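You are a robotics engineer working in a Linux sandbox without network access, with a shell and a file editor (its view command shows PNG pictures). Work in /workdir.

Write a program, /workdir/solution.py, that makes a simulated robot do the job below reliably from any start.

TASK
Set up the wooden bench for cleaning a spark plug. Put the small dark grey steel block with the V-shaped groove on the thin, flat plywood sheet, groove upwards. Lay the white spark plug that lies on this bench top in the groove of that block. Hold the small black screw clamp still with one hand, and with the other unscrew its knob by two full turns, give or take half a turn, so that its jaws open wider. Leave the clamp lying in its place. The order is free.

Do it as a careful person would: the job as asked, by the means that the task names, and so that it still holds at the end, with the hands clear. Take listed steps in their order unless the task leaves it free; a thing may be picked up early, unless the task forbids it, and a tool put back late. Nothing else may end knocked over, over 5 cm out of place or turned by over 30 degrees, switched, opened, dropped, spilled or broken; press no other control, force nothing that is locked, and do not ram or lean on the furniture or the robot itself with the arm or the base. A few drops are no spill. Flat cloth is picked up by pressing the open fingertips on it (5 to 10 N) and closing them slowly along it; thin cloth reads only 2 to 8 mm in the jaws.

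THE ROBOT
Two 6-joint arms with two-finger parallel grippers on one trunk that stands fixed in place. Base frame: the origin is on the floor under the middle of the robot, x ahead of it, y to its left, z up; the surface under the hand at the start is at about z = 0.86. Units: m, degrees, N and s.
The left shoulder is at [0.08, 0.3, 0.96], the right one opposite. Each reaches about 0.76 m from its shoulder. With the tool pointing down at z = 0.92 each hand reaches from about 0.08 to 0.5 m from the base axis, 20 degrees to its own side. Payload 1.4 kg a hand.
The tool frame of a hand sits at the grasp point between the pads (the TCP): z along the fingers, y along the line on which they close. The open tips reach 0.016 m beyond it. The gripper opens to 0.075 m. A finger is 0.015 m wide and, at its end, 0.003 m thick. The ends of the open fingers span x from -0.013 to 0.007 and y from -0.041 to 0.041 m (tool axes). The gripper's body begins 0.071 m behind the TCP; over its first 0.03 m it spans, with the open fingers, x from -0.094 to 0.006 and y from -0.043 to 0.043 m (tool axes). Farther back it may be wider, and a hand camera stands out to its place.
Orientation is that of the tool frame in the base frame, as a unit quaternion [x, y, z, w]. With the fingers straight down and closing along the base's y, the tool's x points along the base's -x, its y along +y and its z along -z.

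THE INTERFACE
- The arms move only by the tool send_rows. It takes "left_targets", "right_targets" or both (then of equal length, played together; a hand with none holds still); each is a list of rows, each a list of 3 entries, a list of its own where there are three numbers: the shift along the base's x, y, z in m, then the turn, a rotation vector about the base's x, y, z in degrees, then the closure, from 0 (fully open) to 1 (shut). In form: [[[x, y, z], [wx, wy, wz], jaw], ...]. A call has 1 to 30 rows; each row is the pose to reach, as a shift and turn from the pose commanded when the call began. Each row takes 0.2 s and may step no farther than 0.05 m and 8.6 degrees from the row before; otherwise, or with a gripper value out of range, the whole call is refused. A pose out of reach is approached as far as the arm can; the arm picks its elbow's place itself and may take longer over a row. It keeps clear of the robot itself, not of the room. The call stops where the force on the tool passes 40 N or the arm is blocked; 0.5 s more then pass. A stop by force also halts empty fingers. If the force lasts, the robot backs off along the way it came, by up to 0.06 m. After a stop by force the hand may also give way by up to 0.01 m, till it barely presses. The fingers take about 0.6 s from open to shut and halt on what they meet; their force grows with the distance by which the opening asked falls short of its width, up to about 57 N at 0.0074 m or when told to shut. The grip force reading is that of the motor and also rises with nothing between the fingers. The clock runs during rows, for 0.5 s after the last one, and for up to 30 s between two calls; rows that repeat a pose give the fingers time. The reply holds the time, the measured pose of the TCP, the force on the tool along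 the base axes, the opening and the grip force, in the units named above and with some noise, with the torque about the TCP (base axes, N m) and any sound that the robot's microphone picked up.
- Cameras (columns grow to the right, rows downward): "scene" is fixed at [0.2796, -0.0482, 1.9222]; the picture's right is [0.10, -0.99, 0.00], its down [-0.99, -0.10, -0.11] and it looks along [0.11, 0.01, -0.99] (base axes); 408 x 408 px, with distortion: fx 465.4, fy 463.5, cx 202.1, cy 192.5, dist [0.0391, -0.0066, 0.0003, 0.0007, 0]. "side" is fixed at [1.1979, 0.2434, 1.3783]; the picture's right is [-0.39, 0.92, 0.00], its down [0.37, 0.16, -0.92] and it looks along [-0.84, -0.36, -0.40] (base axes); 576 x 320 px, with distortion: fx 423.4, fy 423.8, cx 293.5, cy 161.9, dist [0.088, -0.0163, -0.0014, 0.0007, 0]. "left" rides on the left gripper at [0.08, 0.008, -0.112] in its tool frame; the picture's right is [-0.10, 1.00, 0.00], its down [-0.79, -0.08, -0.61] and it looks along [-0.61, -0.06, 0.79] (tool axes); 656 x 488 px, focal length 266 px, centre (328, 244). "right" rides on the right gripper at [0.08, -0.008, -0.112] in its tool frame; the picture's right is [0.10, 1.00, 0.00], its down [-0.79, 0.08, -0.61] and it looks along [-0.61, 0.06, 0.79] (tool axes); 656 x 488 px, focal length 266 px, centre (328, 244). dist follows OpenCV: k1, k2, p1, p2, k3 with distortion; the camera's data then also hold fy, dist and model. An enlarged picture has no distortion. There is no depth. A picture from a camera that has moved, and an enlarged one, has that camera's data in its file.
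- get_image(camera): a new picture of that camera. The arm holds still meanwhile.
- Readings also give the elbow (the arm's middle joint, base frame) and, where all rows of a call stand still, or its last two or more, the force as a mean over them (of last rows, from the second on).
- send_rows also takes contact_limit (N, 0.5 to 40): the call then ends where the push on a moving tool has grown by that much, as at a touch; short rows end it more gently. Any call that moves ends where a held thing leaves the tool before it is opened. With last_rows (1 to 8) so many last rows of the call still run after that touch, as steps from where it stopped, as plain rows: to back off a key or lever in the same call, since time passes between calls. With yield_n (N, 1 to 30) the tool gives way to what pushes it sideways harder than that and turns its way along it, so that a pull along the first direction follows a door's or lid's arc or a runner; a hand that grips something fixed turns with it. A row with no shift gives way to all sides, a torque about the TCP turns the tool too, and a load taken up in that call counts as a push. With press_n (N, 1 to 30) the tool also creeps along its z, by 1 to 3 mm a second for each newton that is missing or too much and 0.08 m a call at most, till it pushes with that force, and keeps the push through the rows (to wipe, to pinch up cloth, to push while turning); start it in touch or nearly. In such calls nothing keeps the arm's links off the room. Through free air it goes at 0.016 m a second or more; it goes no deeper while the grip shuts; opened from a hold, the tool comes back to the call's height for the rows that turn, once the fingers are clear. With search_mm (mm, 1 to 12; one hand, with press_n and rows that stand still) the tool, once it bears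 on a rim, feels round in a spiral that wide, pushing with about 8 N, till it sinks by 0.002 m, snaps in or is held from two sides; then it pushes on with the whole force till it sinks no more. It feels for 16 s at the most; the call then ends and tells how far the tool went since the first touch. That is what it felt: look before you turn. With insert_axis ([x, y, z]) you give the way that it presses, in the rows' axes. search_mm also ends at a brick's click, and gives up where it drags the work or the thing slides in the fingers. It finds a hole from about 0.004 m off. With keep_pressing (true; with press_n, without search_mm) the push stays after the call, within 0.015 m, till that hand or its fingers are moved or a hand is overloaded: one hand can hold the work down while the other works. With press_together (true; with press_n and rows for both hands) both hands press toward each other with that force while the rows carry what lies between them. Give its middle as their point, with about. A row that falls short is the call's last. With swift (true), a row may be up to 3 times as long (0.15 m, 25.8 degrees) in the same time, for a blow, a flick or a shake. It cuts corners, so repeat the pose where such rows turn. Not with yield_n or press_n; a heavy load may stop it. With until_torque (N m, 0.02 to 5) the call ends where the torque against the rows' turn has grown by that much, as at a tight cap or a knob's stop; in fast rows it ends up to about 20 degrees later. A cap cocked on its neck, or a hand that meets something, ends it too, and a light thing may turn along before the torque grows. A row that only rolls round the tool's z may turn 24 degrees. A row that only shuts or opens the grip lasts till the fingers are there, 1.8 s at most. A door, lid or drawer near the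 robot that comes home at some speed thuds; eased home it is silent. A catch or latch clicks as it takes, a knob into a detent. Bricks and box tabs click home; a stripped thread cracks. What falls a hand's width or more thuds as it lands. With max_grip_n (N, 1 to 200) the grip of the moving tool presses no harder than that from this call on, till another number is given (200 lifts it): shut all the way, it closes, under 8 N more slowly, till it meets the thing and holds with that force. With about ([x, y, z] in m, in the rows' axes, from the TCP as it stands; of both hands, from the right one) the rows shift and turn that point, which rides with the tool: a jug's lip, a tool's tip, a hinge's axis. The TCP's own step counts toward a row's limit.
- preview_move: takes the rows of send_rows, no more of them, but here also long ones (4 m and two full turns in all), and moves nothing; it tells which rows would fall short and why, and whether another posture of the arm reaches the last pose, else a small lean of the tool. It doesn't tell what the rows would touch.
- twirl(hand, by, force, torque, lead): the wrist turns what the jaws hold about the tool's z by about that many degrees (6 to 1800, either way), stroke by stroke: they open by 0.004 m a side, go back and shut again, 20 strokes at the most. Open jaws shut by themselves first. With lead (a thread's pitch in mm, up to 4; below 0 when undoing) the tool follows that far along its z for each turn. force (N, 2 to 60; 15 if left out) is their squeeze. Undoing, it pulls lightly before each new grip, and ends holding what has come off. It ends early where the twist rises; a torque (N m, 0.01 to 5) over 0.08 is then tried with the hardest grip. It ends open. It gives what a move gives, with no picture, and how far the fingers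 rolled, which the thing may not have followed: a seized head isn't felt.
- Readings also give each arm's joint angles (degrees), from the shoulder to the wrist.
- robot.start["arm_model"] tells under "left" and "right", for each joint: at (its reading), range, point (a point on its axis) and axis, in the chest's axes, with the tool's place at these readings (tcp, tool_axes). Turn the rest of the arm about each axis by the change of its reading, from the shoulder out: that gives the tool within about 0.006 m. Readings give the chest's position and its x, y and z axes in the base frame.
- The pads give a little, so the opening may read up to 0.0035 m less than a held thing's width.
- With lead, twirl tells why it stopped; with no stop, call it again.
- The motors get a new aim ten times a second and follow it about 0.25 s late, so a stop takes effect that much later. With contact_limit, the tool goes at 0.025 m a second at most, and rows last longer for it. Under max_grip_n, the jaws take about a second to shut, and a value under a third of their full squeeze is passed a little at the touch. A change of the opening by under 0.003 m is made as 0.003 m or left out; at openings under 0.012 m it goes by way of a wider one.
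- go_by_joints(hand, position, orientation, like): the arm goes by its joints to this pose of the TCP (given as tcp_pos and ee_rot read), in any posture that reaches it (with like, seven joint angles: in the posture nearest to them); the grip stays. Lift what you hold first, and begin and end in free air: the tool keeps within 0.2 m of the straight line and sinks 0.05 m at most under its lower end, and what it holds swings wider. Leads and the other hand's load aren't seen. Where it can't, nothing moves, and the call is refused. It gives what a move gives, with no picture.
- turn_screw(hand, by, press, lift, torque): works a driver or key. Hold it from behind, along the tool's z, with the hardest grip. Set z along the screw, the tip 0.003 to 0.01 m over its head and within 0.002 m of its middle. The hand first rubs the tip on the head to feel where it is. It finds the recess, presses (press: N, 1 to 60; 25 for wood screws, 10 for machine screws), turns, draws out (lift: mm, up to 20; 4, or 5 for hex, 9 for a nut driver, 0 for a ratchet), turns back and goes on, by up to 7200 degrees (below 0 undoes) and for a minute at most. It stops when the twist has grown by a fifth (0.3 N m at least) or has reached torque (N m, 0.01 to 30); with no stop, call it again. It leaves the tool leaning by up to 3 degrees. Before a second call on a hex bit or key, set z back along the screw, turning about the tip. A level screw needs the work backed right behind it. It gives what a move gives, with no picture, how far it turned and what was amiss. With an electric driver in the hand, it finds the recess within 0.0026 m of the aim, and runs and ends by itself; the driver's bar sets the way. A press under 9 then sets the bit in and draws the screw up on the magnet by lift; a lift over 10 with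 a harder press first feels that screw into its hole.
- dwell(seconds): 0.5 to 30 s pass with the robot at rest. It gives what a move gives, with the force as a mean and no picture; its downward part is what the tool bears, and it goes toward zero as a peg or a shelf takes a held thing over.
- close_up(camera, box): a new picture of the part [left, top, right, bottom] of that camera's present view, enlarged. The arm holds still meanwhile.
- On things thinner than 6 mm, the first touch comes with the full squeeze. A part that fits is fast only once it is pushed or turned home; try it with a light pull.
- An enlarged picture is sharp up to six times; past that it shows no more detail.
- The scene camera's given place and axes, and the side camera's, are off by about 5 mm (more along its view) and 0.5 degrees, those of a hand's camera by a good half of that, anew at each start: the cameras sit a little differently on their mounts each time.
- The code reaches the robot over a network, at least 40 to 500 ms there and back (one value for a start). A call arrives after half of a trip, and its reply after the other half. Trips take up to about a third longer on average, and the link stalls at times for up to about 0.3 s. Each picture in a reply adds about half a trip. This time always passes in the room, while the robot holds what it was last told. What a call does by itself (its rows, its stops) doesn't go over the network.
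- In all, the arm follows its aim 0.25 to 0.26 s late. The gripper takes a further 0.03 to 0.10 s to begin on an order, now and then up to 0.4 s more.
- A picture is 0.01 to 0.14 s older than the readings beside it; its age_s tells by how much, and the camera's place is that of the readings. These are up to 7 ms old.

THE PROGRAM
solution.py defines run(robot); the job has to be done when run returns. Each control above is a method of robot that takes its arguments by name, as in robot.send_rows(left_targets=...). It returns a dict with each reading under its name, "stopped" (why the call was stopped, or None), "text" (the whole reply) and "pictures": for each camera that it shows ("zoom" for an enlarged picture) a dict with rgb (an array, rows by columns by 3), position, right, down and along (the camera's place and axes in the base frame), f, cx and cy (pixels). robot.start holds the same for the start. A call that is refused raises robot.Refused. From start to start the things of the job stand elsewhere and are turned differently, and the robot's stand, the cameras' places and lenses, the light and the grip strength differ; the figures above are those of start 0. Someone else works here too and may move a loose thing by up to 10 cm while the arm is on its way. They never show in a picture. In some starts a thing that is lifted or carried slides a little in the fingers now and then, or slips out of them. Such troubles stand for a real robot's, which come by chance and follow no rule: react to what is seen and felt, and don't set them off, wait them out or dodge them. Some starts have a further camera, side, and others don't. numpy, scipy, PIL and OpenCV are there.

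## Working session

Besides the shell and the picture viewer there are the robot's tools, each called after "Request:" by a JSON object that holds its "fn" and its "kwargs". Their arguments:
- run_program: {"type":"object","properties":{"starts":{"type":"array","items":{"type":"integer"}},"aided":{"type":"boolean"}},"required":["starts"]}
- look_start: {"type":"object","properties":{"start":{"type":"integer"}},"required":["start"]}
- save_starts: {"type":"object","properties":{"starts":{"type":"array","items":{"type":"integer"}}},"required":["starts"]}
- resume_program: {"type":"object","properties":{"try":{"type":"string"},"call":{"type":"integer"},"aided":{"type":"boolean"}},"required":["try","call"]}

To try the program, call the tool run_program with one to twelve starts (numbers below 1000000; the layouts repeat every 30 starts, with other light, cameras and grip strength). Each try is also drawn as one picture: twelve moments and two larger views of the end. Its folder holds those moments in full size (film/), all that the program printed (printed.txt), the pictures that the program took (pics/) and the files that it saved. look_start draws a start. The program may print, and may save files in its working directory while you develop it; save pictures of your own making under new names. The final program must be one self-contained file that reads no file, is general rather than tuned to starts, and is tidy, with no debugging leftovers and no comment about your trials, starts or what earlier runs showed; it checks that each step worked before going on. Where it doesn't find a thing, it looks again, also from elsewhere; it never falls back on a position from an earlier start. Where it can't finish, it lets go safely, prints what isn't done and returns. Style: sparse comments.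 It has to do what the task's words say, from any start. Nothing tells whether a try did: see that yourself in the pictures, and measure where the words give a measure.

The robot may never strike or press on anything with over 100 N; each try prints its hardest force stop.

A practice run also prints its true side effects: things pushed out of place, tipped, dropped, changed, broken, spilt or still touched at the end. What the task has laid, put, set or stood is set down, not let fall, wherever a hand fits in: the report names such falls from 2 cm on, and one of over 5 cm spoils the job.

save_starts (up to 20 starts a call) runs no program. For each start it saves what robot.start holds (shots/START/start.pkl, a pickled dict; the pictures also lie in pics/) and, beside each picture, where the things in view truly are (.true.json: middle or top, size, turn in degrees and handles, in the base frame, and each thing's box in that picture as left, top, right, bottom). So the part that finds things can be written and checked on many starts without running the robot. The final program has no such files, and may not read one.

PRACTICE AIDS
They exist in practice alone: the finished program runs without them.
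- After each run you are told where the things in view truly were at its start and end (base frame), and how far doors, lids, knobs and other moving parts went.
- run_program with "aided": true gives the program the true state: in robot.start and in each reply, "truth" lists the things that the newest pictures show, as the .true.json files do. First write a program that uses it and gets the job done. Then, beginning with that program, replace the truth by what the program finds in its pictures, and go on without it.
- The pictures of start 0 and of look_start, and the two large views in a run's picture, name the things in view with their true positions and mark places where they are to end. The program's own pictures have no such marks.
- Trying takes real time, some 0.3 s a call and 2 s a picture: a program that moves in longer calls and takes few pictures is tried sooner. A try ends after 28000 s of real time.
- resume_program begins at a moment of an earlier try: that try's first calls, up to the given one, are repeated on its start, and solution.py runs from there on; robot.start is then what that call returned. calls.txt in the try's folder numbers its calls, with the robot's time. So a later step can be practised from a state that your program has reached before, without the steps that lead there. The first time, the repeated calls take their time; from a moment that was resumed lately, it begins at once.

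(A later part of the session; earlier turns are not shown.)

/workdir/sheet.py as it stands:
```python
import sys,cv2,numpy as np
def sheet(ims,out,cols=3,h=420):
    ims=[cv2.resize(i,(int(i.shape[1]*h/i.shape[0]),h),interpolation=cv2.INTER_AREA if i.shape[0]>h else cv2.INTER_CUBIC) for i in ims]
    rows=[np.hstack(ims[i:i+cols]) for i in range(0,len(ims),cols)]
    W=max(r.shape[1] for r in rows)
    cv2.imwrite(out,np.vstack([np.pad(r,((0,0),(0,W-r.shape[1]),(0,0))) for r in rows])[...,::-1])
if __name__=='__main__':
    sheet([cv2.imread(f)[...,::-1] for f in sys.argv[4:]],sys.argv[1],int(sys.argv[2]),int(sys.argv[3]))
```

Request:
{"fn": "run_program", "kwargs": {"starts": [107,108,109,110,111,112,113,114,115,116,117,118]}}

```text
start 107: the program ran to its end; ended at 482 s after 231 calls; force stops 0; side effects: none; picture: runs/029_start107/film.png
truly, at the start (base frame, m): vee block middle [0.419, 0.078, 0.873], turned -38.0 degrees; plywood backing board middle [0.56, -0.208, 0.863], turned 87.0 degrees; spark plug middle [0.52, 0.135, 0.869], turned 169.0 degrees; small screw clamp middle [0.599, 0.045, 0.944], turned 180.0 degrees; small screw clamp knob middle [0.528, 0.072, 0.944], turned to 0.0 degrees (shut -2880.0, open 3360.0); drivers drawer middle [0.585, -0.46, 0.728], slid to 0.0 (shut 0.0, open 0.35); small screw clamp screw middle [0.585, 0.072, 0.944], slid to -0.0 (shut -0.024, open 0.028); salt block middle [0.6, 0.059, 0.897], turned -90.0 degrees; left batten screw middle [0.715, 0.24, 0.904], slid to 0.0 (shut 0.0, open 0.02); steel parts dish middle [0.715, 0.42, 0.876], turned -90.0 degrees; middle batten screw middle [0.715, 0.17, 0.904], slid to 0.0 (shut 0.0, open 0.02); bits drawer middle [0.585, 0.05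, 0.728], slid to 0.0 (shut 0.0, open 0.35); pack H release button middle [0.732, -0.187, 0.881], slid to -0.0 (shut 0.0, open 0.003); trimmer spares drawer middle [0.585, 0.56, 0.728], slid to 0.0 (shut 0.0, open 0.35); spliced cable piece middle [0.75, -0.38, 0.864], turned -87.0 degrees; right batten screw middle [0.715, 0.1, 0.884], slid to 0.02 (shut 0.0, open 0.02)
truly, at the end (base frame, m): vee block middle [0.507, -0.105, 0.879], turned -103.0 degrees; plywood backing board middle [0.56, -0.208, 0.863], turned 87.0 degrees; spark plug middle [0.515, -0.107, 0.895], turned 167.0 degrees; small screw clamp middle [0.6, 0.039, 0.944], turned 174.0 degrees; small screw clamp knob middle [0.526, 0.074, 0.944], turned to -722.2 degrees (shut -2880.0, open 3360.0)
truly, parts that move: small screw clamp knob turns from -2880 (shut) to 3360 (open) degrees: 0 at the start, -722.2 to 5.8 on the way, -722.2 at the end; drivers drawer slides from 0 (shut) to 350 (open) mm: 0 at the start, 0 to 0 on the way, 0 at the end; small screw clamp screw slides from -24 (shut) to 28 (open) mm: -0 at the start, -6 to -0 on the way, -6 at the end; left batten screw slides from 0 (shut) to 20 (open) mm: 0 at the start, 0 to 0 on the way, 0 at the end; middle batten screw slides from 0 (shut) to 20 (open) mm: 0 at the start, 0 to 0 on the way, 0 at the end; bits drawer slides from 0 (shut) to 350 (open) mm: 0 at the start, 0 to 0 on the way, 0 at the end; pack H release button slides from 0 (shut) to 3 (open) mm: -0 at the start, -0 to -0 on the way, -0 at the end; trimmer spares drawer slides from 0 (shut) to 350 (open) mm: 0 at the start, 0 to 0 on the way, 0 at the end
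The bench is set up.

start 108: the program ran to its end; ended at 557 s after 230 calls; force stops 0; side effects: none; picture: runs/029_start108/film.png
truly, at the start (base frame, m): vee block middle [0.435, 0.074, 0.873], turned -108.0 degrees; plywood backing board middle [0.525, -0.252, 0.863], turned 106.0 degrees; spark plug middle [0.47, 0.202, 0.869], turned 162.0 degrees; small screw clamp middle [0.599, 0.045, 0.944], turned 180.0 degrees; small screw clamp knob middle [0.528, 0.072, 0.944], turned to 0.0 degrees (shut -2880.0, open 3360.0); drivers drawer middle [0.585, -0.46, 0.728], slid to 0.0 (shut 0.0, open 0.35); small screw clamp screw middle [0.585, 0.072, 0.944], slid to -0.0 (shut -0.024, open 0.028); salt block middle [0.6, 0.059, 0.897], turned -90.0 degrees; left batten screw middle [0.715, 0.24, 0.904], slid to 0.0 (shut 0.0, open 0.02); steel parts dish middle [0.715, 0.42, 0.876], turned -90.0 degrees; middle batten screw middle [0.715, 0.17, 0.904], slid to 0.0 (shut 0.0, open 0.02); bits drawer middle [0.585, 0.05, 0.728], slid to 0.0 (shut 0.0, open 0.35); pack H release button middle [0.732, -0.187, 0.881], slid to -0.0 (shut 0.0, open 0.003); trimmer spares drawer middle [0.585, 0.56, 0.728], slid to 0.0 (shut 0.0, open 0.35); spliced cable piece middle [0.75, -0.38, 0.864], turned -87.0 degrees; right batten screw middle [0.715, 0.1, 0.884], slid to 0.02 (shut 0.0, open 0.02)
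truly, at the end (base frame, m): vee block middle [0.447, -0.176, 0.879], turned 15.0 degrees; plywood backing board middle [0.525, -0.252, 0.863], turned 106.0 degrees; spark plug middle [0.448, -0.181, 0.894], turned 105.0 degrees; small screw clamp middle [0.602, 0.046, 0.944], turned 177.0 degrees; small screw clamp knob middle [0.526, 0.076, 0.944], turned to -725.5 degrees (shut -2880.0, open 3360.0)
truly, parts that move: small screw clamp knob turns from -2880 (shut) to 3360 (open) degrees: 0 at the start, -725.5 to 0 on the way, -725.5 at the end; drivers drawer slides from 0 (shut) to 350 (open) mm: 0 at the start, 0 to 0 on the way, 0 at the end; small screw clamp screw slides from -24 (shut) to 28 (open) mm: -0 at the start, -6 to -0 on the way, -6 at the end; left batten screw slides from 0 (shut) to 20 (open) mm: 0 at the start, 0 to 0 on the way, 0 at the end; middle batten screw slides from 0 (shut) to 20 (open) mm: 0 at the start, 0 to 0 on the way, 0 at the end; bits drawer slides from 0 (shut) to 350 (open) mm: 0 at the start, 0 to 0 on the way, 0 at the end; pack H release button slides from 0 (shut) to 3 (open) mm: -0 at the start, -0 to -0 on the way, -0 at the end; trimmer spares drawer slides from 0 (shut) to 350 (open) mm: 0 at the start, 0 to 0 on the way, 0 at the end
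The bench is set up.

start 109: the program ran to its end; ended at 553 s after 240 calls; force stops 0; side effects: none; picture: runs/029_start109/film.png
truly, at the start (base frame, m): vee block middle [0.425, 0.054, 0.873], turned -115.0 degrees; plywood backing board middle [0.563, -0.18, 0.863], turned 5.0 degrees; spark plug middle [0.521, 0.278, 0.869], turned 106.0 degrees; small screw clamp middle [0.599, 0.045, 0.944], turned 180.0 degrees; small screw clamp knob middle [0.528, 0.072, 0.944], turned to 0.0 degrees (shut -2880.0, open 3360.0); drivers drawer middle [0.585, -0.46, 0.728], slid to 0.0 (shut 0.0, open 0.35); small screw clamp screw middle [0.585, 0.072, 0.944], slid to -0.0 (shut -0.024, open 0.028); salt block middle [0.6, 0.059, 0.897], turned -90.0 degrees; left batten screw middle [0.715, 0.24, 0.904], slid to 0.0 (shut 0.0, open 0.02); steel parts dish middle [0.715, 0.42, 0.876], turned -90.0 degrees; middle batten screw middle [0.715, 0.17, 0.904], slid to 0.0 (shut 0.0, open 0.02); bits drawer middle [0.585, 0.05, 0.728], slid to 0.0 (shut 0.0, open 0.35); trimmer spares drawer middle [0.585, 0.56, 0.728], slid to 0.0 (shut 0.0, open 0.35); spliced cable piece middle [0.75, -0.38, 0.864], turned -87.0 degrees; heat gun trigger middle [0.75, -0.19, 0.992], slid to -0.0 (shut 0.0, open 0.007); drill battery pack middle [0.78, -0.195, 0.885], turned -10.0 degrees
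truly, at the end (base frame, m): vee block middle [0.469, -0.173, 0.879], turned -145.0 degrees; plywood backing board middle [0.563, -0.18, 0.863], turned 5.0 degrees; spark plug middle [0.473, -0.179, 0.894], turned 125.0 degrees; small screw clamp middle [0.604, 0.044, 0.944], turned 178.0 degrees; small screw clamp knob middle [0.528, 0.075, 0.944], turned to -705.0 degrees (shut -2880.0, open 3360.0)
truly, parts that move: small screw clamp knob turns from -2880 (shut) to 3360 (open) degrees: 0 at the start, -705 to 0 on the way, -705 at the end; drivers drawer slides from 0 (shut) to 350 (open) mm: 0 at the start, 0 to 0 on the way, 0 at the end; small screw clamp screw slides from -24 (shut) to 28 (open) mm: -0 at the start, -5.9 to -0 on the way, -5.9 at the end; left batten screw slides from 0 (shut) to 20 (open) mm: 0 at the start, 0 to 0 on the way, 0 at the end; middle batten screw slides from 0 (shut) to 20 (open) mm: 0 at the start, 0 to 0 on the way, 0 at the end; bits drawer slides from 0 (shut) to 350 (open) mm: 0 at the start, 0 to 0 on the way, 0 at the end; trimmer spares drawer slides from 0 (shut) to 350 (open) mm: 0 at the start, 0 to 0 on the way, 0 at the end; heat gun trigger slides from 0 (shut) to 7 (open) mm: -0 at the start, -0 to -0 on the way, -0 at the end
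Trouble: the block is not where it was.
The bench is set up.

start 110: the program ran to its end; ended at 497 s after 231 calls; force stops 0; side effects: none; picture: runs/029_start110/film.png
truly, at the start (base frame, m): vee block middle [0.428, -0.024, 0.873], turned 116.0 degrees; plywood backing board middle [0.52, -0.305, 0.863], turned 51.0 degrees; spark plug middle [0.484, 0.123, 0.869], turned 8.0 degrees; small screw clamp middle [0.599, -0.005, 0.944], turned 180.0 degrees; small screw clamp knob middle [0.528, 0.022, 0.944], turned to 0.0 degrees (shut -2880.0, open 3360.0); drivers drawer middle [0.585, -0.51, 0.728], slid to 0.0 (shut 0.0, open 0.35); trimmer spares drawer middle [0.585, 0.51, 0.728], slid to 0.0 (shut 0.0, open 0.35); left batten screw middle [0.715, 0.19, 0.904], slid to 0.0 (shut 0.0, open 0.02); pack H release button middle [0.732, -0.237, 0.881], slid to -0.0 (shut 0.0, open 0.003); small screw clamp screw middle [0.585, 0.022, 0.944], slid to -0.0 (shut -0.024, open 0.028); salt block middle [0.6, 0.009, 0.897], turned -90.0 degrees; middle batten screw middle [0.715, 0.12, 0.904], slid to 0.0 (shut 0.0, open 0.02); heat gun trigger middle [0.75, -0.24, 0.992], slid to -0.0 (shut 0.0, open 0.007); spliced cable piece middle [0.75, -0.43, 0.864], turned -87.0 degrees; drill battery pack middle [0.78, -0.245, 0.885], turned -10.0 degrees; bits drawer middle [0.585, 0.0, 0.728], slid to 0.0 (shut 0.0, open 0.35)
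truly, at the end (base frame, m): vee block middle [0.497, -0.36, 0.879], turned 81.0 degrees; plywood backing board middle [0.52, -0.305, 0.863], turned 51.0 degrees; spark plug middle [0.496, -0.36, 0.894], turned -9.0 degrees; small screw clamp middle [0.6, -0.004, 0.944], turned 179.0 degrees; small screw clamp knob middle [0.524, 0.024, 0.944], turned to -718.9 degrees (shut -2880.0, open 3360.0)
truly, parts that move: small screw clamp knob turns from -2880 (shut) to 3360 (open) degrees: 0 at the start, -721 to 0 on the way, -718.9 at the end; drivers drawer slides from 0 (shut) to 350 (open) mm: 0 at the start, 0 to 0 on the way, 0 at the end; trimmer spares drawer slides from 0 (shut) to 350 (open) mm: 0 at the start, 0 to 0 on the way, 0 at the end; left batten screw slides from 0 (shut) to 20 (open) mm: 0 at the start, 0 to 0 on the way, 0 at the end; pack H release button slides from 0 (shut) to 3 (open) mm: -0 at the start, -0 to -0 on the way, -0 at the end; small screw clamp screw slides from -24 (shut) to 28 (open) mm: -0 at the start, -6 to -0 on the way, -6 at the end; middle batten screw slides from 0 (shut) to 20 (open) mm: 0 at the start, 0 to 0 on the way, 0 at the end; heat gun trigger slides from 0 (shut) to 7 (open) mm: -0 at the start, -0 to -0 on the way, -0 at the end
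The bench is set up.

start 111: the program ran to its end; ended at 526 s after 215 calls; force stops 0; side effects: none; picture: runs/029_start111/film.png
truly, at the start (base frame, m): vee block middle [0.512, 0.018, 0.873], turned 40.0 degrees; plywood backing board middle [0.505, -0.176, 0.863], turned 83.0 degrees; spark plug middle [0.462, 0.105, 0.869], turned -73.0 degrees; small screw clamp middle [0.599, 0.095, 0.944], turned 180.0 degrees; small screw clamp knob middle [0.528, 0.122, 0.944], turned to 0.0 degrees (shut -2880.0, open 3360.0); small screw clamp screw middle [0.585, 0.122, 0.944], slid to -0.0 (shut -0.024, open 0.028); drivers drawer middle [0.585, -0.41, 0.728], slid to 0.0 (shut 0.0, open 0.35); salt block middle [0.6, 0.109, 0.897], turned -90.0 degrees; left batten screw middle [0.715, 0.29, 0.904], slid to 0.0 (shut 0.0, open 0.02); bits drawer middle [0.585, 0.1, 0.728], slid to 0.0 (shut 0.0, open 0.35); middle batten screw middle [0.715, 0.22, 0.904], slid to 0.0 (shut 0.0, open 0.02); right batten screw middle [0.715, 0.15, 0.884], slid to 0.02 (shut 0.0, open 0.02); spliced cable piece middle [0.75, -0.33, 0.864], turned -87.0 degrees; steel parts dish middle [0.715, 0.47, 0.876], turned -90.0 degrees; pack H release button middle [0.732, -0.137, 0.881], slid to -0.0 (shut 0.0, open 0.003); spliced cable piece middle [0.79, -0.33, 0.864], turned -87.0 degrees
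truly, at the end (base frame, m): vee block middle [0.457, -0.112, 0.879], turned 33.0 degrees; plywood backing board middle [0.505, -0.176, 0.863], turned 83.0 degrees; spark plug middle [0.46, -0.115, 0.895], turned -52.0 degrees; small screw clamp middle [0.6, 0.096, 0.944], turned 178.0 degrees; small screw clamp knob middle [0.524, 0.126, 0.944], turned to -723.7 degrees (shut -2880.0, open 3360.0)
truly, parts that move: small screw clamp knob turns from -2880 (shut) to 3360 (open) degrees: 0 at the start, -723.7 to 0 on the way, -723.7 at the end; small screw clamp screw slides from -24 (shut) to 28 (open) mm: -0 at the start, -6 to -0 on the way, -6 at the end; drivers drawer slides from 0 (shut) to 350 (open) mm: 0 at the start, 0 to 0 on the way, 0 at the end; left batten screw slides from 0 (shut) to 20 (open) mm: 0 at the start, 0 to 0 on the way, 0 at the end; bits drawer slides from 0 (shut) to 350 (open) mm: 0 at the start, 0 to 0 on the way, 0 at the end; middle batten screw slides from 0 (shut) to 20 (open) mm: 0 at the start, 0 to 0 on the way, 0 at the end; right batten screw slides from 0 (shut) to 20 (open) mm: 20 at the start, 20 to 20 on the way, 20 at the end; pack H release button slides from 0 (shut) to 3 (open) mm: -0 at the start, -0 to -0 on the way, -0 at the end
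The bench is set up.

start 112: the program ran to its end; ended at 489 s after 236 calls; force stops 0; side effects: none; picture: runs/029_start112/film.png
truly, at the start (base frame, m): vee block middle [0.467, 0.095, 0.873], turned -154.0 degrees; plywood backing board middle [0.546, -0.199, 0.863], turned -5.0 degrees; spark plug middle [0.458, 0.275, 0.869], turned 16.0 degrees; small screw clamp middle [0.599, 0.045, 0.944], turned 180.0 degrees; small screw clamp knob middle [0.528, 0.072, 0.944], turned to 0.0 degrees (shut -2880.0, open 3360.0); drivers drawer middle [0.585, -0.46, 0.728], slid to 0.0 (shut 0.0, open 0.35); small screw clamp screw middle [0.585, 0.072, 0.944], slid to -0.0 (shut -0.024, open 0.028); salt block middle [0.6, 0.059, 0.897], turned -90.0 degrees; left batten screw middle [0.715, 0.24, 0.904], slid to 0.0 (shut 0.0, open 0.02); steel parts dish middle [0.715, 0.42, 0.876], turned -90.0 degrees; middle batten screw middle [0.715, 0.17, 0.904], slid to 0.0 (shut 0.0, open 0.02); bits drawer middle [0.585, 0.05, 0.728], slid to 0.0 (shut 0.0, open 0.35); pack H release button middle [0.732, -0.187, 0.881], slid to -0.0 (shut 0.0, open 0.003); spliced cable piece middle [0.75, -0.38, 0.864], turned -87.0 degrees; trimmer spares drawer middle [0.585, 0.56, 0.728], slid to 0.0 (shut 0.0, open 0.35); right batten screw middle [0.715, 0.1, 0.884], slid to 0.02 (shut 0.0, open 0.02)
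truly, at the end (base frame, m): vee block middle [0.457, -0.136, 0.879], turned -135.0 degrees; plywood backing board middle [0.546, -0.199, 0.863], turned -5.0 degrees; spark plug middle [0.46, -0.137, 0.895], turned -50.0 degrees; small screw clamp middle [0.601, 0.046, 0.944], turned 180.0 degrees; small screw clamp knob middle [0.524, 0.074, 0.944], turned to -716.3 degrees (shut -2880.0, open 3360.0)
truly, parts that move: small screw clamp knob turns from -2880 (shut) to 3360 (open) degrees: 0 at the start, -716.3 to 0.1 on the way, -716.3 at the end; drivers drawer slides from 0 (shut) to 350 (open) mm: 0 at the start, 0 to 0 on the way, 0 at the end; small screw clamp screw slides from -24 (shut) to 28 (open) mm: -0 at the start, -6 to -0 on the way, -6 at the end; left batten screw slides from 0 (shut) to 20 (open) mm: 0 at the start, 0 to 0 on the way, 0 at the end; middle batten screw slides from 0 (shut) to 20 (open) mm: 0 at the start, 0 to 0 on the way, 0 at the end; bits drawer slides from 0 (shut) to 350 (open) mm: 0 at the start, 0 to 0 on the way, 0 at the end; pack H release button slides from 0 (shut) to 3 (open) mm: -0 at the start, -0 to -0 on the way, -0 at the end; trimmer spares drawer slides from 0 (shut) to 350 (open) mm: 0 at the start, 0 to 0 on the way, 0 at the end
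The bench is set up.

start 113: the program ran to its end; ended at 468 s after 225 calls; force stops 0; side effects: none; picture: runs/029_start113/film.png
truly, at the start (base frame, m): vee block middle [0.543, -0.086, 0.873], turned 123.0 degrees; plywood backing board middle [0.537, -0.301, 0.863], turned -53.0 degrees; spark plug middle [0.44, 0.084, 0.869], turned -119.0 degrees; small screw clamp middle [0.599, 0.045, 0.944], turned 180.0 degrees; small screw clamp knob middle [0.528, 0.072, 0.944], turned to 0.0 degrees (shut -2880.0, open 3360.0); drivers drawer middle [0.585, -0.46, 0.728], slid to 0.0 (shut 0.0, open 0.35); small screw clamp screw middle [0.585, 0.072, 0.944], slid to -0.0 (shut -0.024, open 0.028); salt block middle [0.6, 0.059, 0.897], turned -90.0 degrees; left batten screw middle [0.715, 0.24, 0.904], slid to 0.0 (shut 0.0, open 0.02); steel parts dish middle [0.715, 0.42, 0.876], turned -90.0 degrees; middle batten screw middle [0.715, 0.17, 0.904], slid to 0.0 (shut 0.0, open 0.02); bits drawer middle [0.585, 0.05, 0.728], slid to 0.0 (shut 0.0, open 0.35); trimmer spares drawer middle [0.585, 0.56, 0.728], slid to 0.0 (shut 0.0, open 0.35); spliced cable piece middle [0.75, -0.38, 0.864], turned -87.0 degrees; right batten screw middle [0.715, 0.1, 0.884], slid to 0.02 (shut 0.0, open 0.02); heat gun trigger middle [0.75, -0.19, 0.992], slid to -0.0 (shut 0.0, open 0.007)
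truly, at the end (base frame, m): vee block middle [0.541, -0.272, 0.879], turned 97.0 degrees; plywood backing board middle [0.537, -0.301, 0.863], turned -53.0 degrees; spark plug middle [0.55, -0.27, 0.894], turned -173.0 degrees; small screw clamp middle [0.597, 0.045, 0.944], turned 177.0 degrees; small screw clamp knob middle [0.521, 0.075, 0.944], turned to -685.5 degrees (shut -2880.0, open 3360.0)
truly, parts that move: small screw clamp knob turns from -2880 (shut) to 3360 (open) degrees: 0 at the start, -685.5 to 0 on the way, -685.5 at the end; drivers drawer slides from 0 (shut) to 350 (open) mm: 0 at the start, 0 to 0 on the way, 0 at the end; small screw clamp screw slides from -24 (shut) to 28 (open) mm: -0 at the start, -5.7 to -0 on the way, -5.7 at the end; left batten screw slides from 0 (shut) to 20 (open) mm: 0 at the start, 0 to 0 on the way, 0 at the end; middle batten screw slides from 0 (shut) to 20 (open) mm: 0 at the start, 0 to 0 on the way, 0 at the end; bits drawer slides from 0 (shut) to 350 (open) mm: 0 at the start, 0 to 0 on the way, 0 at the end; trimmer spares drawer slides from 0 (shut) to 350 (open) mm: 0 at the start, 0 to 0 on the way, 0 at the end; right batten screw slides from 0 (shut) to 20 (open) mm: 20 at the start, 20 to 20 on the way, 20 at the end
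The bench is set up.

start 114: the program ran to its end; ended at 491 s after 210 calls; force stops 0; side effects: none; picture: runs/029_start114/film.png
truly, at the start (base frame, m): vee block middle [0.417, 0.146, 0.873], turned 169.0 degrees; plywood backing board middle [0.545, -0.191, 0.863], turned 107.0 degrees; spark plug middle [0.533, 0.223, 0.869], turned -169.0 degrees; small screw clamp middle [0.599, 0.095, 0.944], turned 180.0 degrees; small screw clamp knob middle [0.528, 0.122, 0.944], turned to 0.0 degrees (shut -2880.0, open 3360.0); small screw clamp screw middle [0.585, 0.122, 0.944], slid to -0.0 (shut -0.024, open 0.028); drivers drawer middle [0.585, -0.41, 0.728], slid to 0.0 (shut 0.0, open 0.35); salt block middle [0.6, 0.109, 0.897], turned -90.0 degrees; left batten screw middle [0.715, 0.29, 0.904], slid to 0.0 (shut 0.0, open 0.02); bits drawer middle [0.585, 0.1, 0.728], slid to 0.0 (shut 0.0, open 0.35); middle batten screw middle [0.715, 0.22, 0.904], slid to 0.0 (shut 0.0, open 0.02); right batten screw middle [0.715, 0.15, 0.884], slid to 0.02 (shut 0.0, open 0.02); spliced cable piece middle [0.75, -0.33, 0.864], turned -87.0 degrees; steel parts dish middle [0.715, 0.47, 0.876], turned -90.0 degrees; pack H release button middle [0.732, -0.137, 0.881], slid to -0.0 (shut 0.0, open 0.003); spliced cable piece middle [0.79, -0.33, 0.864], turned -87.0 degrees
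truly, at the end (base frame, m): vee block middle [0.498, -0.1, 0.879], turned 79.0 degrees; plywood backing board middle [0.545, -0.191, 0.863], turned 107.0 degrees; spark plug middle [0.508, -0.102, 0.895], turned 169.0 degrees; small screw clamp middle [0.599, 0.096, 0.944], turned 178.0 degrees; small screw clamp knob middle [0.523, 0.125, 0.944], turned to -730.8 degrees (shut -2880.0, open 3360.0)
truly, parts that move: small screw clamp knob turns from -2880 (shut) to 3360 (open) degrees: 0 at the start, -730.8 to 0 on the way, -730.8 at the end; small screw clamp screw slides from -24 (shut) to 28 (open) mm: -0 at the start, -6.1 to -0 on the way, -6.1 at the end; drivers drawer slides from 0 (shut) to 350 (open) mm: 0 at the start, 0 to 0 on the way, 0 at the end; left batten screw slides from 0 (shut) to 20 (open) mm: 0 at the start, 0 to 0 on the way, 0 at the end; bits drawer slides from 0 (shut) to 350 (open) mm: 0 at the start, 0 to 0 on the way, 0 at the end; middle batten screw slides from 0 (shut) to 20 (open) mm: 0 at the start, 0 to 0 on the way, 0 at the end; right batten screw slides from 0 (shut) to 20 (open) mm: 20 at the start, 20 to 20 on the way, 20 at the end; pack H release button slides from 0 (shut) to 3 (open) mm: -0 at the start, -0 to -0 on the way, -0 at the end
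The bench is set up.

start 115: the program ran to its end; ended at 548 s after 259 calls; force stops 0; side effects: none; picture: runs/029_start115/film.png
truly, at the start (base frame, m): vee block middle [0.427, 0.114, 0.873], turned -169.0 degrees; plywood backing board middle [0.539, -0.278, 0.863], turned 105.0 degrees; spark plug middle [0.487, 0.229, 0.869], turned -164.0 degrees; small screw clamp middle [0.599, 0.045, 0.944], turned 180.0 degrees; small screw clamp knob middle [0.528, 0.072, 0.944], turned to 0.0 degrees (shut -2880.0, open 3360.0); drivers drawer middle [0.585, -0.46, 0.728], slid to 0.0 (shut 0.0, open 0.35); small screw clamp screw middle [0.585, 0.072, 0.944], slid to -0.0 (shut -0.024, open 0.028); salt block middle [0.6, 0.059, 0.897], turned -90.0 degrees; left batten screw middle [0.715, 0.24, 0.904], slid to 0.0 (shut 0.0, open 0.02); steel parts dish middle [0.715, 0.42, 0.876], turned -90.0 degrees; middle batten screw middle [0.715, 0.17, 0.904], slid to 0.0 (shut 0.0, open 0.02); pack H release button middle [0.732, -0.187, 0.881], slid to -0.0 (shut 0.0, open 0.003); bits drawer middle [0.585, 0.05, 0.728], slid to 0.0 (shut 0.0, open 0.35); trimmer spares drawer middle [0.585, 0.56, 0.728], slid to 0.0 (shut 0.0, open 0.35); spliced cable piece middle [0.75, -0.38, 0.864], turned -87.0 degrees; right batten screw middle [0.715, 0.1, 0.884], slid to 0.02 (shut 0.0, open 0.02)
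truly, at the end (base frame, m): vee block middle [0.459, -0.198, 0.879], turned 75.0 degrees; plywood backing board middle [0.539, -0.278, 0.863], turned 105.0 degrees; spark plug middle [0.463, -0.198, 0.894], turned 165.0 degrees; small screw clamp middle [0.599, 0.047, 0.944], turned 178.0 degrees; small screw clamp knob middle [0.522, 0.076, 0.944], turned to -733.6 degrees (shut -2880.0, open 3360.0)
truly, parts that move: small screw clamp knob turns from -2880 (shut) to 3360 (open) degrees: 0 at the start, -733.6 to 0 on the way, -733.6 at the end; drivers drawer slides from 0 (shut) to 350 (open) mm: 0 at the start, 0 to 0 on the way, 0 at the end; small screw clamp screw slides from -24 (shut) to 28 (open) mm: -0 at the start, -6.1 to -0 on the way, -6.1 at the end; left batten screw slides from 0 (shut) to 20 (open) mm: 0 at the start, 0 to 0 on the way, 0 at the end; middle batten screw slides from 0 (shut) to 20 (open) mm: 0 at the start, 0 to 0 on the way, 0 at the end; pack H release button slides from 0 (shut) to 3 (open) mm: -0 at the start, -0 to -0 on the way, -0 at the end; bits drawer slides from 0 (shut) to 350 (open) mm: 0 at the start, 0 to 0 on the way, 0 at the end; trimmer spares drawer slides from 0 (shut) to 350 (open) mm: 0 at the start, 0 to 0 on the way, 0 at the end
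The bench is set up.

start 116: the program ran to its end; ended at 518 s after 215 calls; force stops 0; side effects: none; picture: runs/029_start116/film.png
truly, at the start (base frame, m): vee block middle [0.419, 0.052, 0.873], turned -50.0 degrees; plywood backing board middle [0.451, -0.16, 0.863], turned -75.0 degrees; spark plug middle [0.514, 0.208, 0.869], turned -101.0 degrees; small screw clamp middle [0.549, 0.095, 0.944], turned 180.0 degrees; small screw clamp knob middle [0.478, 0.122, 0.944], turned to 0.0 degrees (shut -2880.0, open 3360.0); small screw clamp screw middle [0.535, 0.122, 0.944], slid to -0.0 (shut -0.024, open 0.028); drivers drawer middle [0.535, -0.41, 0.728], slid to 0.0 (shut 0.0, open 0.35); salt block middle [0.55, 0.109, 0.897], turned -90.0 degrees; left batten screw middle [0.665, 0.29, 0.904], slid to 0.0 (shut 0.0, open 0.02); middle batten screw middle [0.665, 0.22, 0.904], slid to 0.0 (shut 0.0, open 0.02); bits drawer middle [0.535, 0.1, 0.728], slid to 0.0 (shut 0.0, open 0.35); spliced cable piece middle [0.7, -0.33, 0.864], turned -87.0 degrees; right batten screw middle [0.665, 0.15, 0.884], slid to 0.02 (shut 0.0, open 0.02); steel parts dish middle [0.665, 0.47, 0.876], turned -90.0 degrees; pack H release button middle [0.682, -0.137, 0.881], slid to -0.0 (shut 0.0, open 0.003); spliced cable piece middle [0.74, -0.33, 0.864], turned -87.0 degrees
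truly, at the end (base frame, m): vee block middle [0.417, -0.108, 0.879], turned -105.0 degrees; plywood backing board middle [0.451, -0.16, 0.863], turned -75.0 degrees; spark plug middle [0.417, -0.109, 0.894], turned -15.0 degrees; small screw clamp middle [0.541, 0.097, 0.944], turned 179.0 degrees; small screw clamp knob middle [0.464, 0.126, 0.944], turned to -725.2 degrees (shut -2880.0, open 3360.0)
truly, parts that move: small screw clamp knob turns from -2880 (shut) to 3360 (open) degrees: 0 at the start, -725.2 to 0 on the way, -725.2 at the end; small screw clamp screw slides from -24 (shut) to 28 (open) mm: -0 at the start, -6 to -0 on the way, -6 at the end; drivers drawer slides from 0 (shut) to 350 (open) mm: 0 at the start, 0 to 0 on the way, 0 at the end; left batten screw slides from 0 (shut) to 20 (open) mm: 0 at the start, 0 to 0 on the way, 0 at the end; middle batten screw slides from 0 (shut) to 20 (open) mm: 0 at the start, 0 to 0 on the way, 0 at the end; bits drawer slides from 0 (shut) to 350 (open) mm: 0 at the start, 0 to 0 on the way, 0 at the end; right batten screw slides from 0 (shut) to 20 (open) mm: 20 at the start, 20 to 20 on the way, 20 at the end; pack H release button slides from 0 (shut) to 3 (open) mm: -0 at the start, -0 to -0 on the way, -0 at the end
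The bench is set up.

start 117: the program ran to its end; ended at 503 s after 224 calls; force stops 0; side effects: none; picture: runs/029_start117/film.png
truly, at the start (base frame, m): vee block middle [0.421, 0.027, 0.873], turned 178.0 degrees; plywood backing board middle [0.502, -0.243, 0.863], turned 90.0 degrees; spark plug middle [0.44, 0.354, 0.869], turned 70.0 degrees; small screw clamp middle [0.599, 0.095, 0.944], turned 180.0 degrees; small screw clamp knob middle [0.528, 0.122, 0.944], turned to 0.0 degrees (shut -2880.0, open 3360.0); small screw clamp screw middle [0.585, 0.122, 0.944], slid to -0.0 (shut -0.024, open 0.028); drivers drawer middle [0.585, -0.41, 0.728], slid to 0.0 (shut 0.0, open 0.35); salt block middle [0.6, 0.109, 0.897], turned -90.0 degrees; bits drawer middle [0.585, 0.1, 0.728], slid to 0.0 (shut 0.0, open 0.35); left batten screw middle [0.715, 0.29, 0.904], slid to 0.0 (shut 0.0, open 0.02); middle batten screw middle [0.715, 0.22, 0.904], slid to 0.0 (shut 0.0, open 0.02); right batten screw middle [0.715, 0.15, 0.884], slid to 0.02 (shut 0.0, open 0.02); spliced cable piece middle [0.75, -0.33, 0.864], turned -87.0 degrees; steel parts dish middle [0.715, 0.47, 0.876], turned -90.0 degrees; pack H release button middle [0.732, -0.137, 0.881], slid to -0.0 (shut 0.0, open 0.003); spliced cable piece middle [0.79, -0.33, 0.864], turned -87.0 degrees
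truly, at the end (base frame, m): vee block middle [0.48, -0.181, 0.879], turned 40.0 degrees; plywood backing board middle [0.502, -0.243, 0.863], turned 90.0 degrees; spark plug middle [0.482, -0.182, 0.894], turned -49.0 degrees; small screw clamp middle [0.601, 0.095, 0.944], turned 179.0 degrees; small screw clamp knob middle [0.524, 0.124, 0.944], turned to -730.6 degrees (shut -2880.0, open 3360.0)
truly, parts that move: small screw clamp knob turns from -2880 (shut) to 3360 (open) degrees: 0 at the start, -730.6 to 0 on the way, -730.6 at the end; small screw clamp screw slides from -24 (shut) to 28 (open) mm: -0 at the start, -6.1 to -0 on the way, -6.1 at the end; drivers drawer slides from 0 (shut) to 350 (open) mm: 0 at the start, 0 to 0 on the way, 0 at the end; bits drawer slides from 0 (shut) to 350 (open) mm: 0 at the start, 0 to 0 on the way, 0 at the end; left batten screw slides from 0 (shut) to 20 (open) mm: 0 at the start, 0 to 0 on the way, 0 at the end; middle batten screw slides from 0 (shut) to 20 (open) mm: 0 at the start, 0 to 0 on the way, 0 at the end; right batten screw slides from 0 (shut) to 20 (open) mm: 20 at the start, 20 to 20 on the way, 20 at the end; pack H release button slides from 0 (shut) to 3 (open) mm: -0 at the start, -0 to -0 on the way, -0 at the end
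The bench is set up.

start 118: the program ran to its end; ended at 534 s after 224 calls; force stops 0; side effects: none; picture: runs/029_start118/film.png
truly, at the start (base frame, m): vee block middle [0.421, 0.022, 0.873], turned 35.0 degrees; plywood backing board middle [0.526, -0.24, 0.863], turned 76.0 degrees; spark plug middle [0.464, 0.135, 0.869], turned -124.0 degrees; small screw clamp middle [0.599, 0.045, 0.944], turned 180.0 degrees; small screw clamp knob middle [0.528, 0.072, 0.944], turned to 0.0 degrees (shut -2880.0, open 3360.0); drivers drawer middle [0.585, -0.46, 0.728], slid to 0.0 (shut 0.0, open 0.35); small screw clamp screw middle [0.585, 0.072, 0.944], slid to -0.0 (shut -0.024, open 0.028); salt block middle [0.6, 0.059, 0.897], turned -90.0 degrees; left batten screw middle [0.715, 0.24, 0.904], slid to 0.0 (shut 0.0, open 0.02); steel parts dish middle [0.715, 0.42, 0.876], turned -90.0 degrees; middle batten screw middle [0.715, 0.17, 0.904], slid to 0.0 (shut 0.0, open 0.02); bits drawer middle [0.585, 0.05, 0.728], slid to 0.0 (shut 0.0, open 0.35); pack H release button middle [0.732, -0.187, 0.881], slid to -0.0 (shut 0.0, open 0.003); trimmer spares drawer middle [0.585, 0.56, 0.728], slid to 0.0 (shut 0.0, open 0.35); spliced cable piece middle [0.75, -0.38, 0.864], turned -87.0 degrees; right batten screw middle [0.715, 0.1, 0.884], slid to 0.02 (shut 0.0, open 0.02)
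truly, at the end (base frame, m): vee block middle [0.512, -0.21, 0.879], turned -29.0 degrees; plywood backing board middle [0.526, -0.24, 0.863], turned 76.0 degrees; spark plug middle [0.514, -0.207, 0.895], turned -125.0 degrees; small screw clamp middle [0.597, 0.042, 0.944], turned 176.0 degrees; small screw clamp knob middle [0.522, 0.073, 0.944], turned to -705.0 degrees (shut -2880.0, open 3360.0)
truly, parts that move: small screw clamp knob turns from -2880 (shut) to 3360 (open) degrees: 0 at the start, -705 to 5.5 on the way, -705 at the end; drivers drawer slides from 0 (shut) to 350 (open) mm: 0 at the start, 0 to 0 on the way, 0 at the end; small screw clamp screw slides from -24 (shut) to 28 (open) mm: -0 at the start, -5.9 to -0 on the way, -5.9 at the end; left batten screw slides from 0 (shut) to 20 (open) mm: 0 at the start, 0 to 0 on the way, 0 at the end; middle batten screw slides from 0 (shut) to 20 (open) mm: 0 at the start, 0 to 0 on the way, 0 at the end; bits drawer slides from 0 (shut) to 350 (open) mm: 0 at the start, 0 to 0 on the way, 0 at the end; pack H release button slides from 0 (shut) to 3 (open) mm: -0 at the start, -0 to -0 on the way, -0 at the end; trimmer spares drawer slides from 0 (shut) to 350 (open) mm: 0 at the start, 0 to 0 on the way, 0 at the end
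The bench is set up.
```

```bash
cd /workdir; cmp solution.py final_029.py && echo same; ls runs/029_start107 runs/029_start107/film; ls runs/029_start107/pics | tail -8; cat runs/029_start*/printed.txt | sort | uniq -c
python - <<'E'
import numpy as np
# block x,y,yaw | sheet x,y,yaw | plug x,y,yaw | clamp start x,y | clamp end x,y,yaw (from the run's report)
R={107:(.507,-.105,-103,.56,-.208,87,.515,-.107,167,.599,.045,.6,.039,174),108:(.447,-.176,15,.525,-.252,106,.448,-.181,105,.599,.045,.602,.046,177),
109:(.469,-.173,-145,.563,-.18,5,.473,-.179,125,.599,.045,.604,.044,178),110:(.497,-.36,81,.52,-.305,51,.496,-.36,-9,.599,-.005,.6,-.004,179),
111:(.457,-.112,33,.505,-.176,83,.46,-.115,-52,.599,.095,.6,.096,178),112:(.457,-.136,-135,.546,-.199,-5,.46,-.137,-50,.599,.045,.601,.046,180),
113:(.541,-.272,97,.537,-.301,-53,.55,-.27,-173,.599,.045,.597,.045,177),114:(.498,-.1,79,.545,-.191,107,.508,-.102,169,.599,.095,.599,.096,178),
115:(.459,-.198,75,.539,-.278,105,.463,-.198,165,.599,.045,.599,.047,178),116:(.417,-.108,-105,.451,-.16,-75,.417,-.109,-15,.549,.095,.541,.097,179),
117:(.48,-.181,40,.502,-.243,90,.482,-.182,-49,.599,.095,.601,.095,179),118:(.512,-.21,-29,.526,-.24,76,.514,-.207,-125,.599,.045,.597,.042,176)}
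def loc(d,a):
    a=np.radians(a);return np.array([d[0]*np.cos(a)+d[1]*np.sin(a),-d[0]*np.sin(a)+d[1]*np.cos(a)])
for k,(bx,by,ba,sx,sy,sa,px,py,pa,cx,cy,ex,ey,ea) in R.items():
    print(k,'block inside sheet mm',round(1000*min(np.array([.1425,.1025])-abs(loc((bx-sx,by-sy),sa)))),'plug along/across',(1000*loc((px-bx,py-by),ba+90)).round(),'askew',(pa-ba)%180-90,'clamp moved',round(1000*np.hypot(ex-cx,ey-cy)),180-ea)
E
```

```text
same
runs/029_start107:
calls.txt
film
film.png
pics
printed.txt
solution.py

runs/029_start107/film:
00_0s.png
01_29s.png
02_56s.png
03_82s.png
04_106s.png
05_133s.png
06_161s.png
07_204s.png
08_256s.png
09_324s.png
10_404s.png
11_482s.png
270_zoom.json
270_zoom.png
271_zoom.json
271_zoom.png
272_zoom.json
272_zoom.png
273_zoom.json
273_zoom.png
     12 The bench is set up.
      1 Trouble: the block is not where it was.
107 block inside sheet mm 42 plug along/across [ 8. -0.] askew 0 clamp moved 6 6
108 block inside sheet mm 48 plug along/across [-5.  0.] askew 0 clamp moved 3 3
109 block inside sheet mm 49 plug along/across [ 7. -0.] askew 0 clamp moved 5 2
110 block inside sheet mm 85 plug along/across [1. 0.] askew 0 clamp moved 1 1
111 block inside sheet mm 47 plug along/across [-4. -1.] askew 5 clamp moved 1 2
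112 block inside sheet mm 47 plug along/across [3. 1.] askew -5 clamp moved 2 0
113 block inside sheet mm 82 plug along/across [-9. -1.] askew 0 clamp moved 2 3
114 block inside sheet mm 42 plug along/across [-10.   0.] askew 0 clamp moved 1 2
115 block inside sheet mm 45 plug along/across [-4. -1.] askew 0 clamp moved 2 2
116 block inside sheet mm 83 plug along/across [ 0. -1.] askew 0 clamp moved 8 1
117 block inside sheet mm 80 plug along/across [-2. -1.] askew 1 clamp moved 2 1
118 block inside sheet mm 82 plug along/across [ 4. -0.] askew -6 clamp moved 4 4
```

```bash
cd /workdir && F=""; for d in runs/029_start*; do F="$F $(ls $d/pics/*_zoom.png | tail -1)"; done; python sheet.py v/a.png 4 300 $F; F=""; for d in runs/029_start*; do F="$F $(ls $d/film/11_*.png)"; done; python sheet.py v/b.png 4 330 $F; grep -c "" runs/029_start*/calls.txt | head -3; grep -il "left the tool\|stopped" runs/029_start*/calls.txt
```

```text
runs/029_start107/calls.txt:231
runs/029_start108/calls.txt:230
runs/029_start109/calls.txt:240
```

View /workdir/v/a.png

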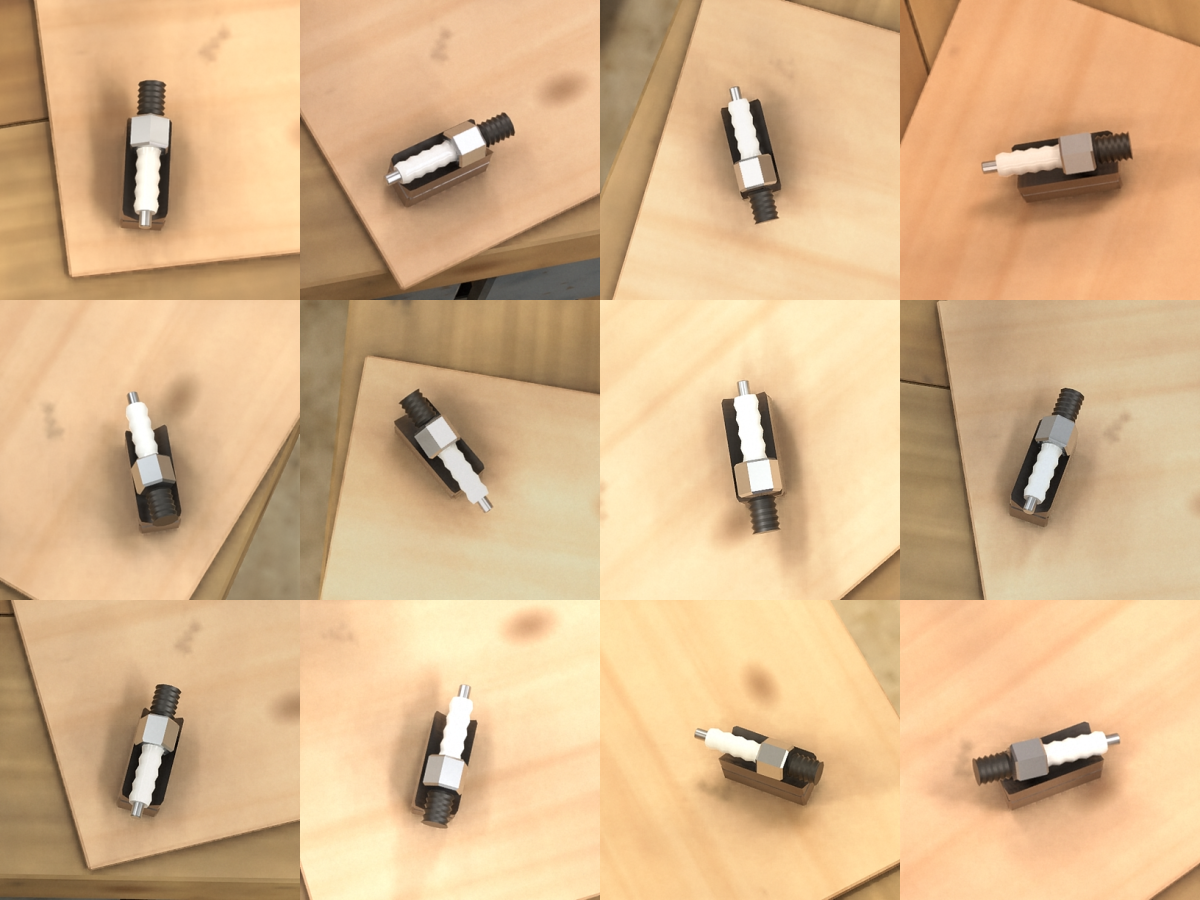

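View /workdir/v/b.png

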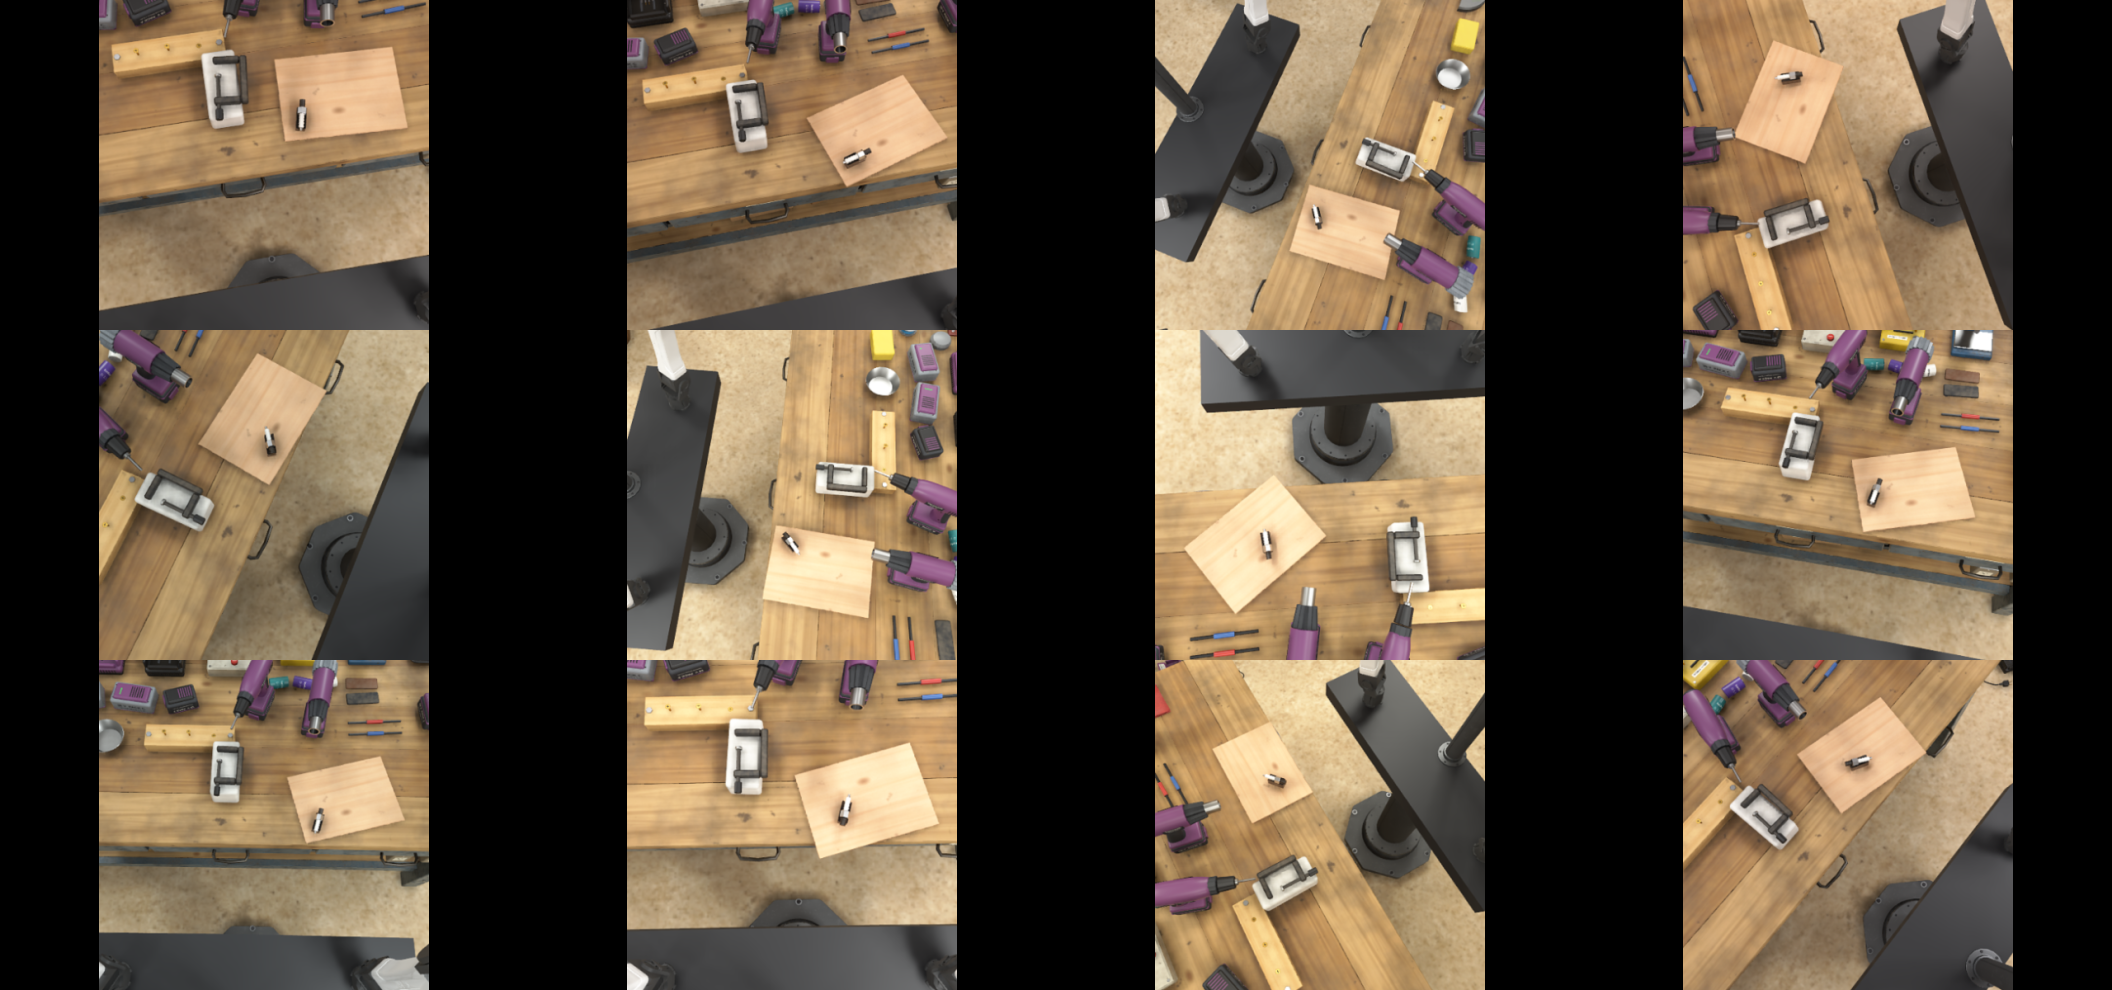

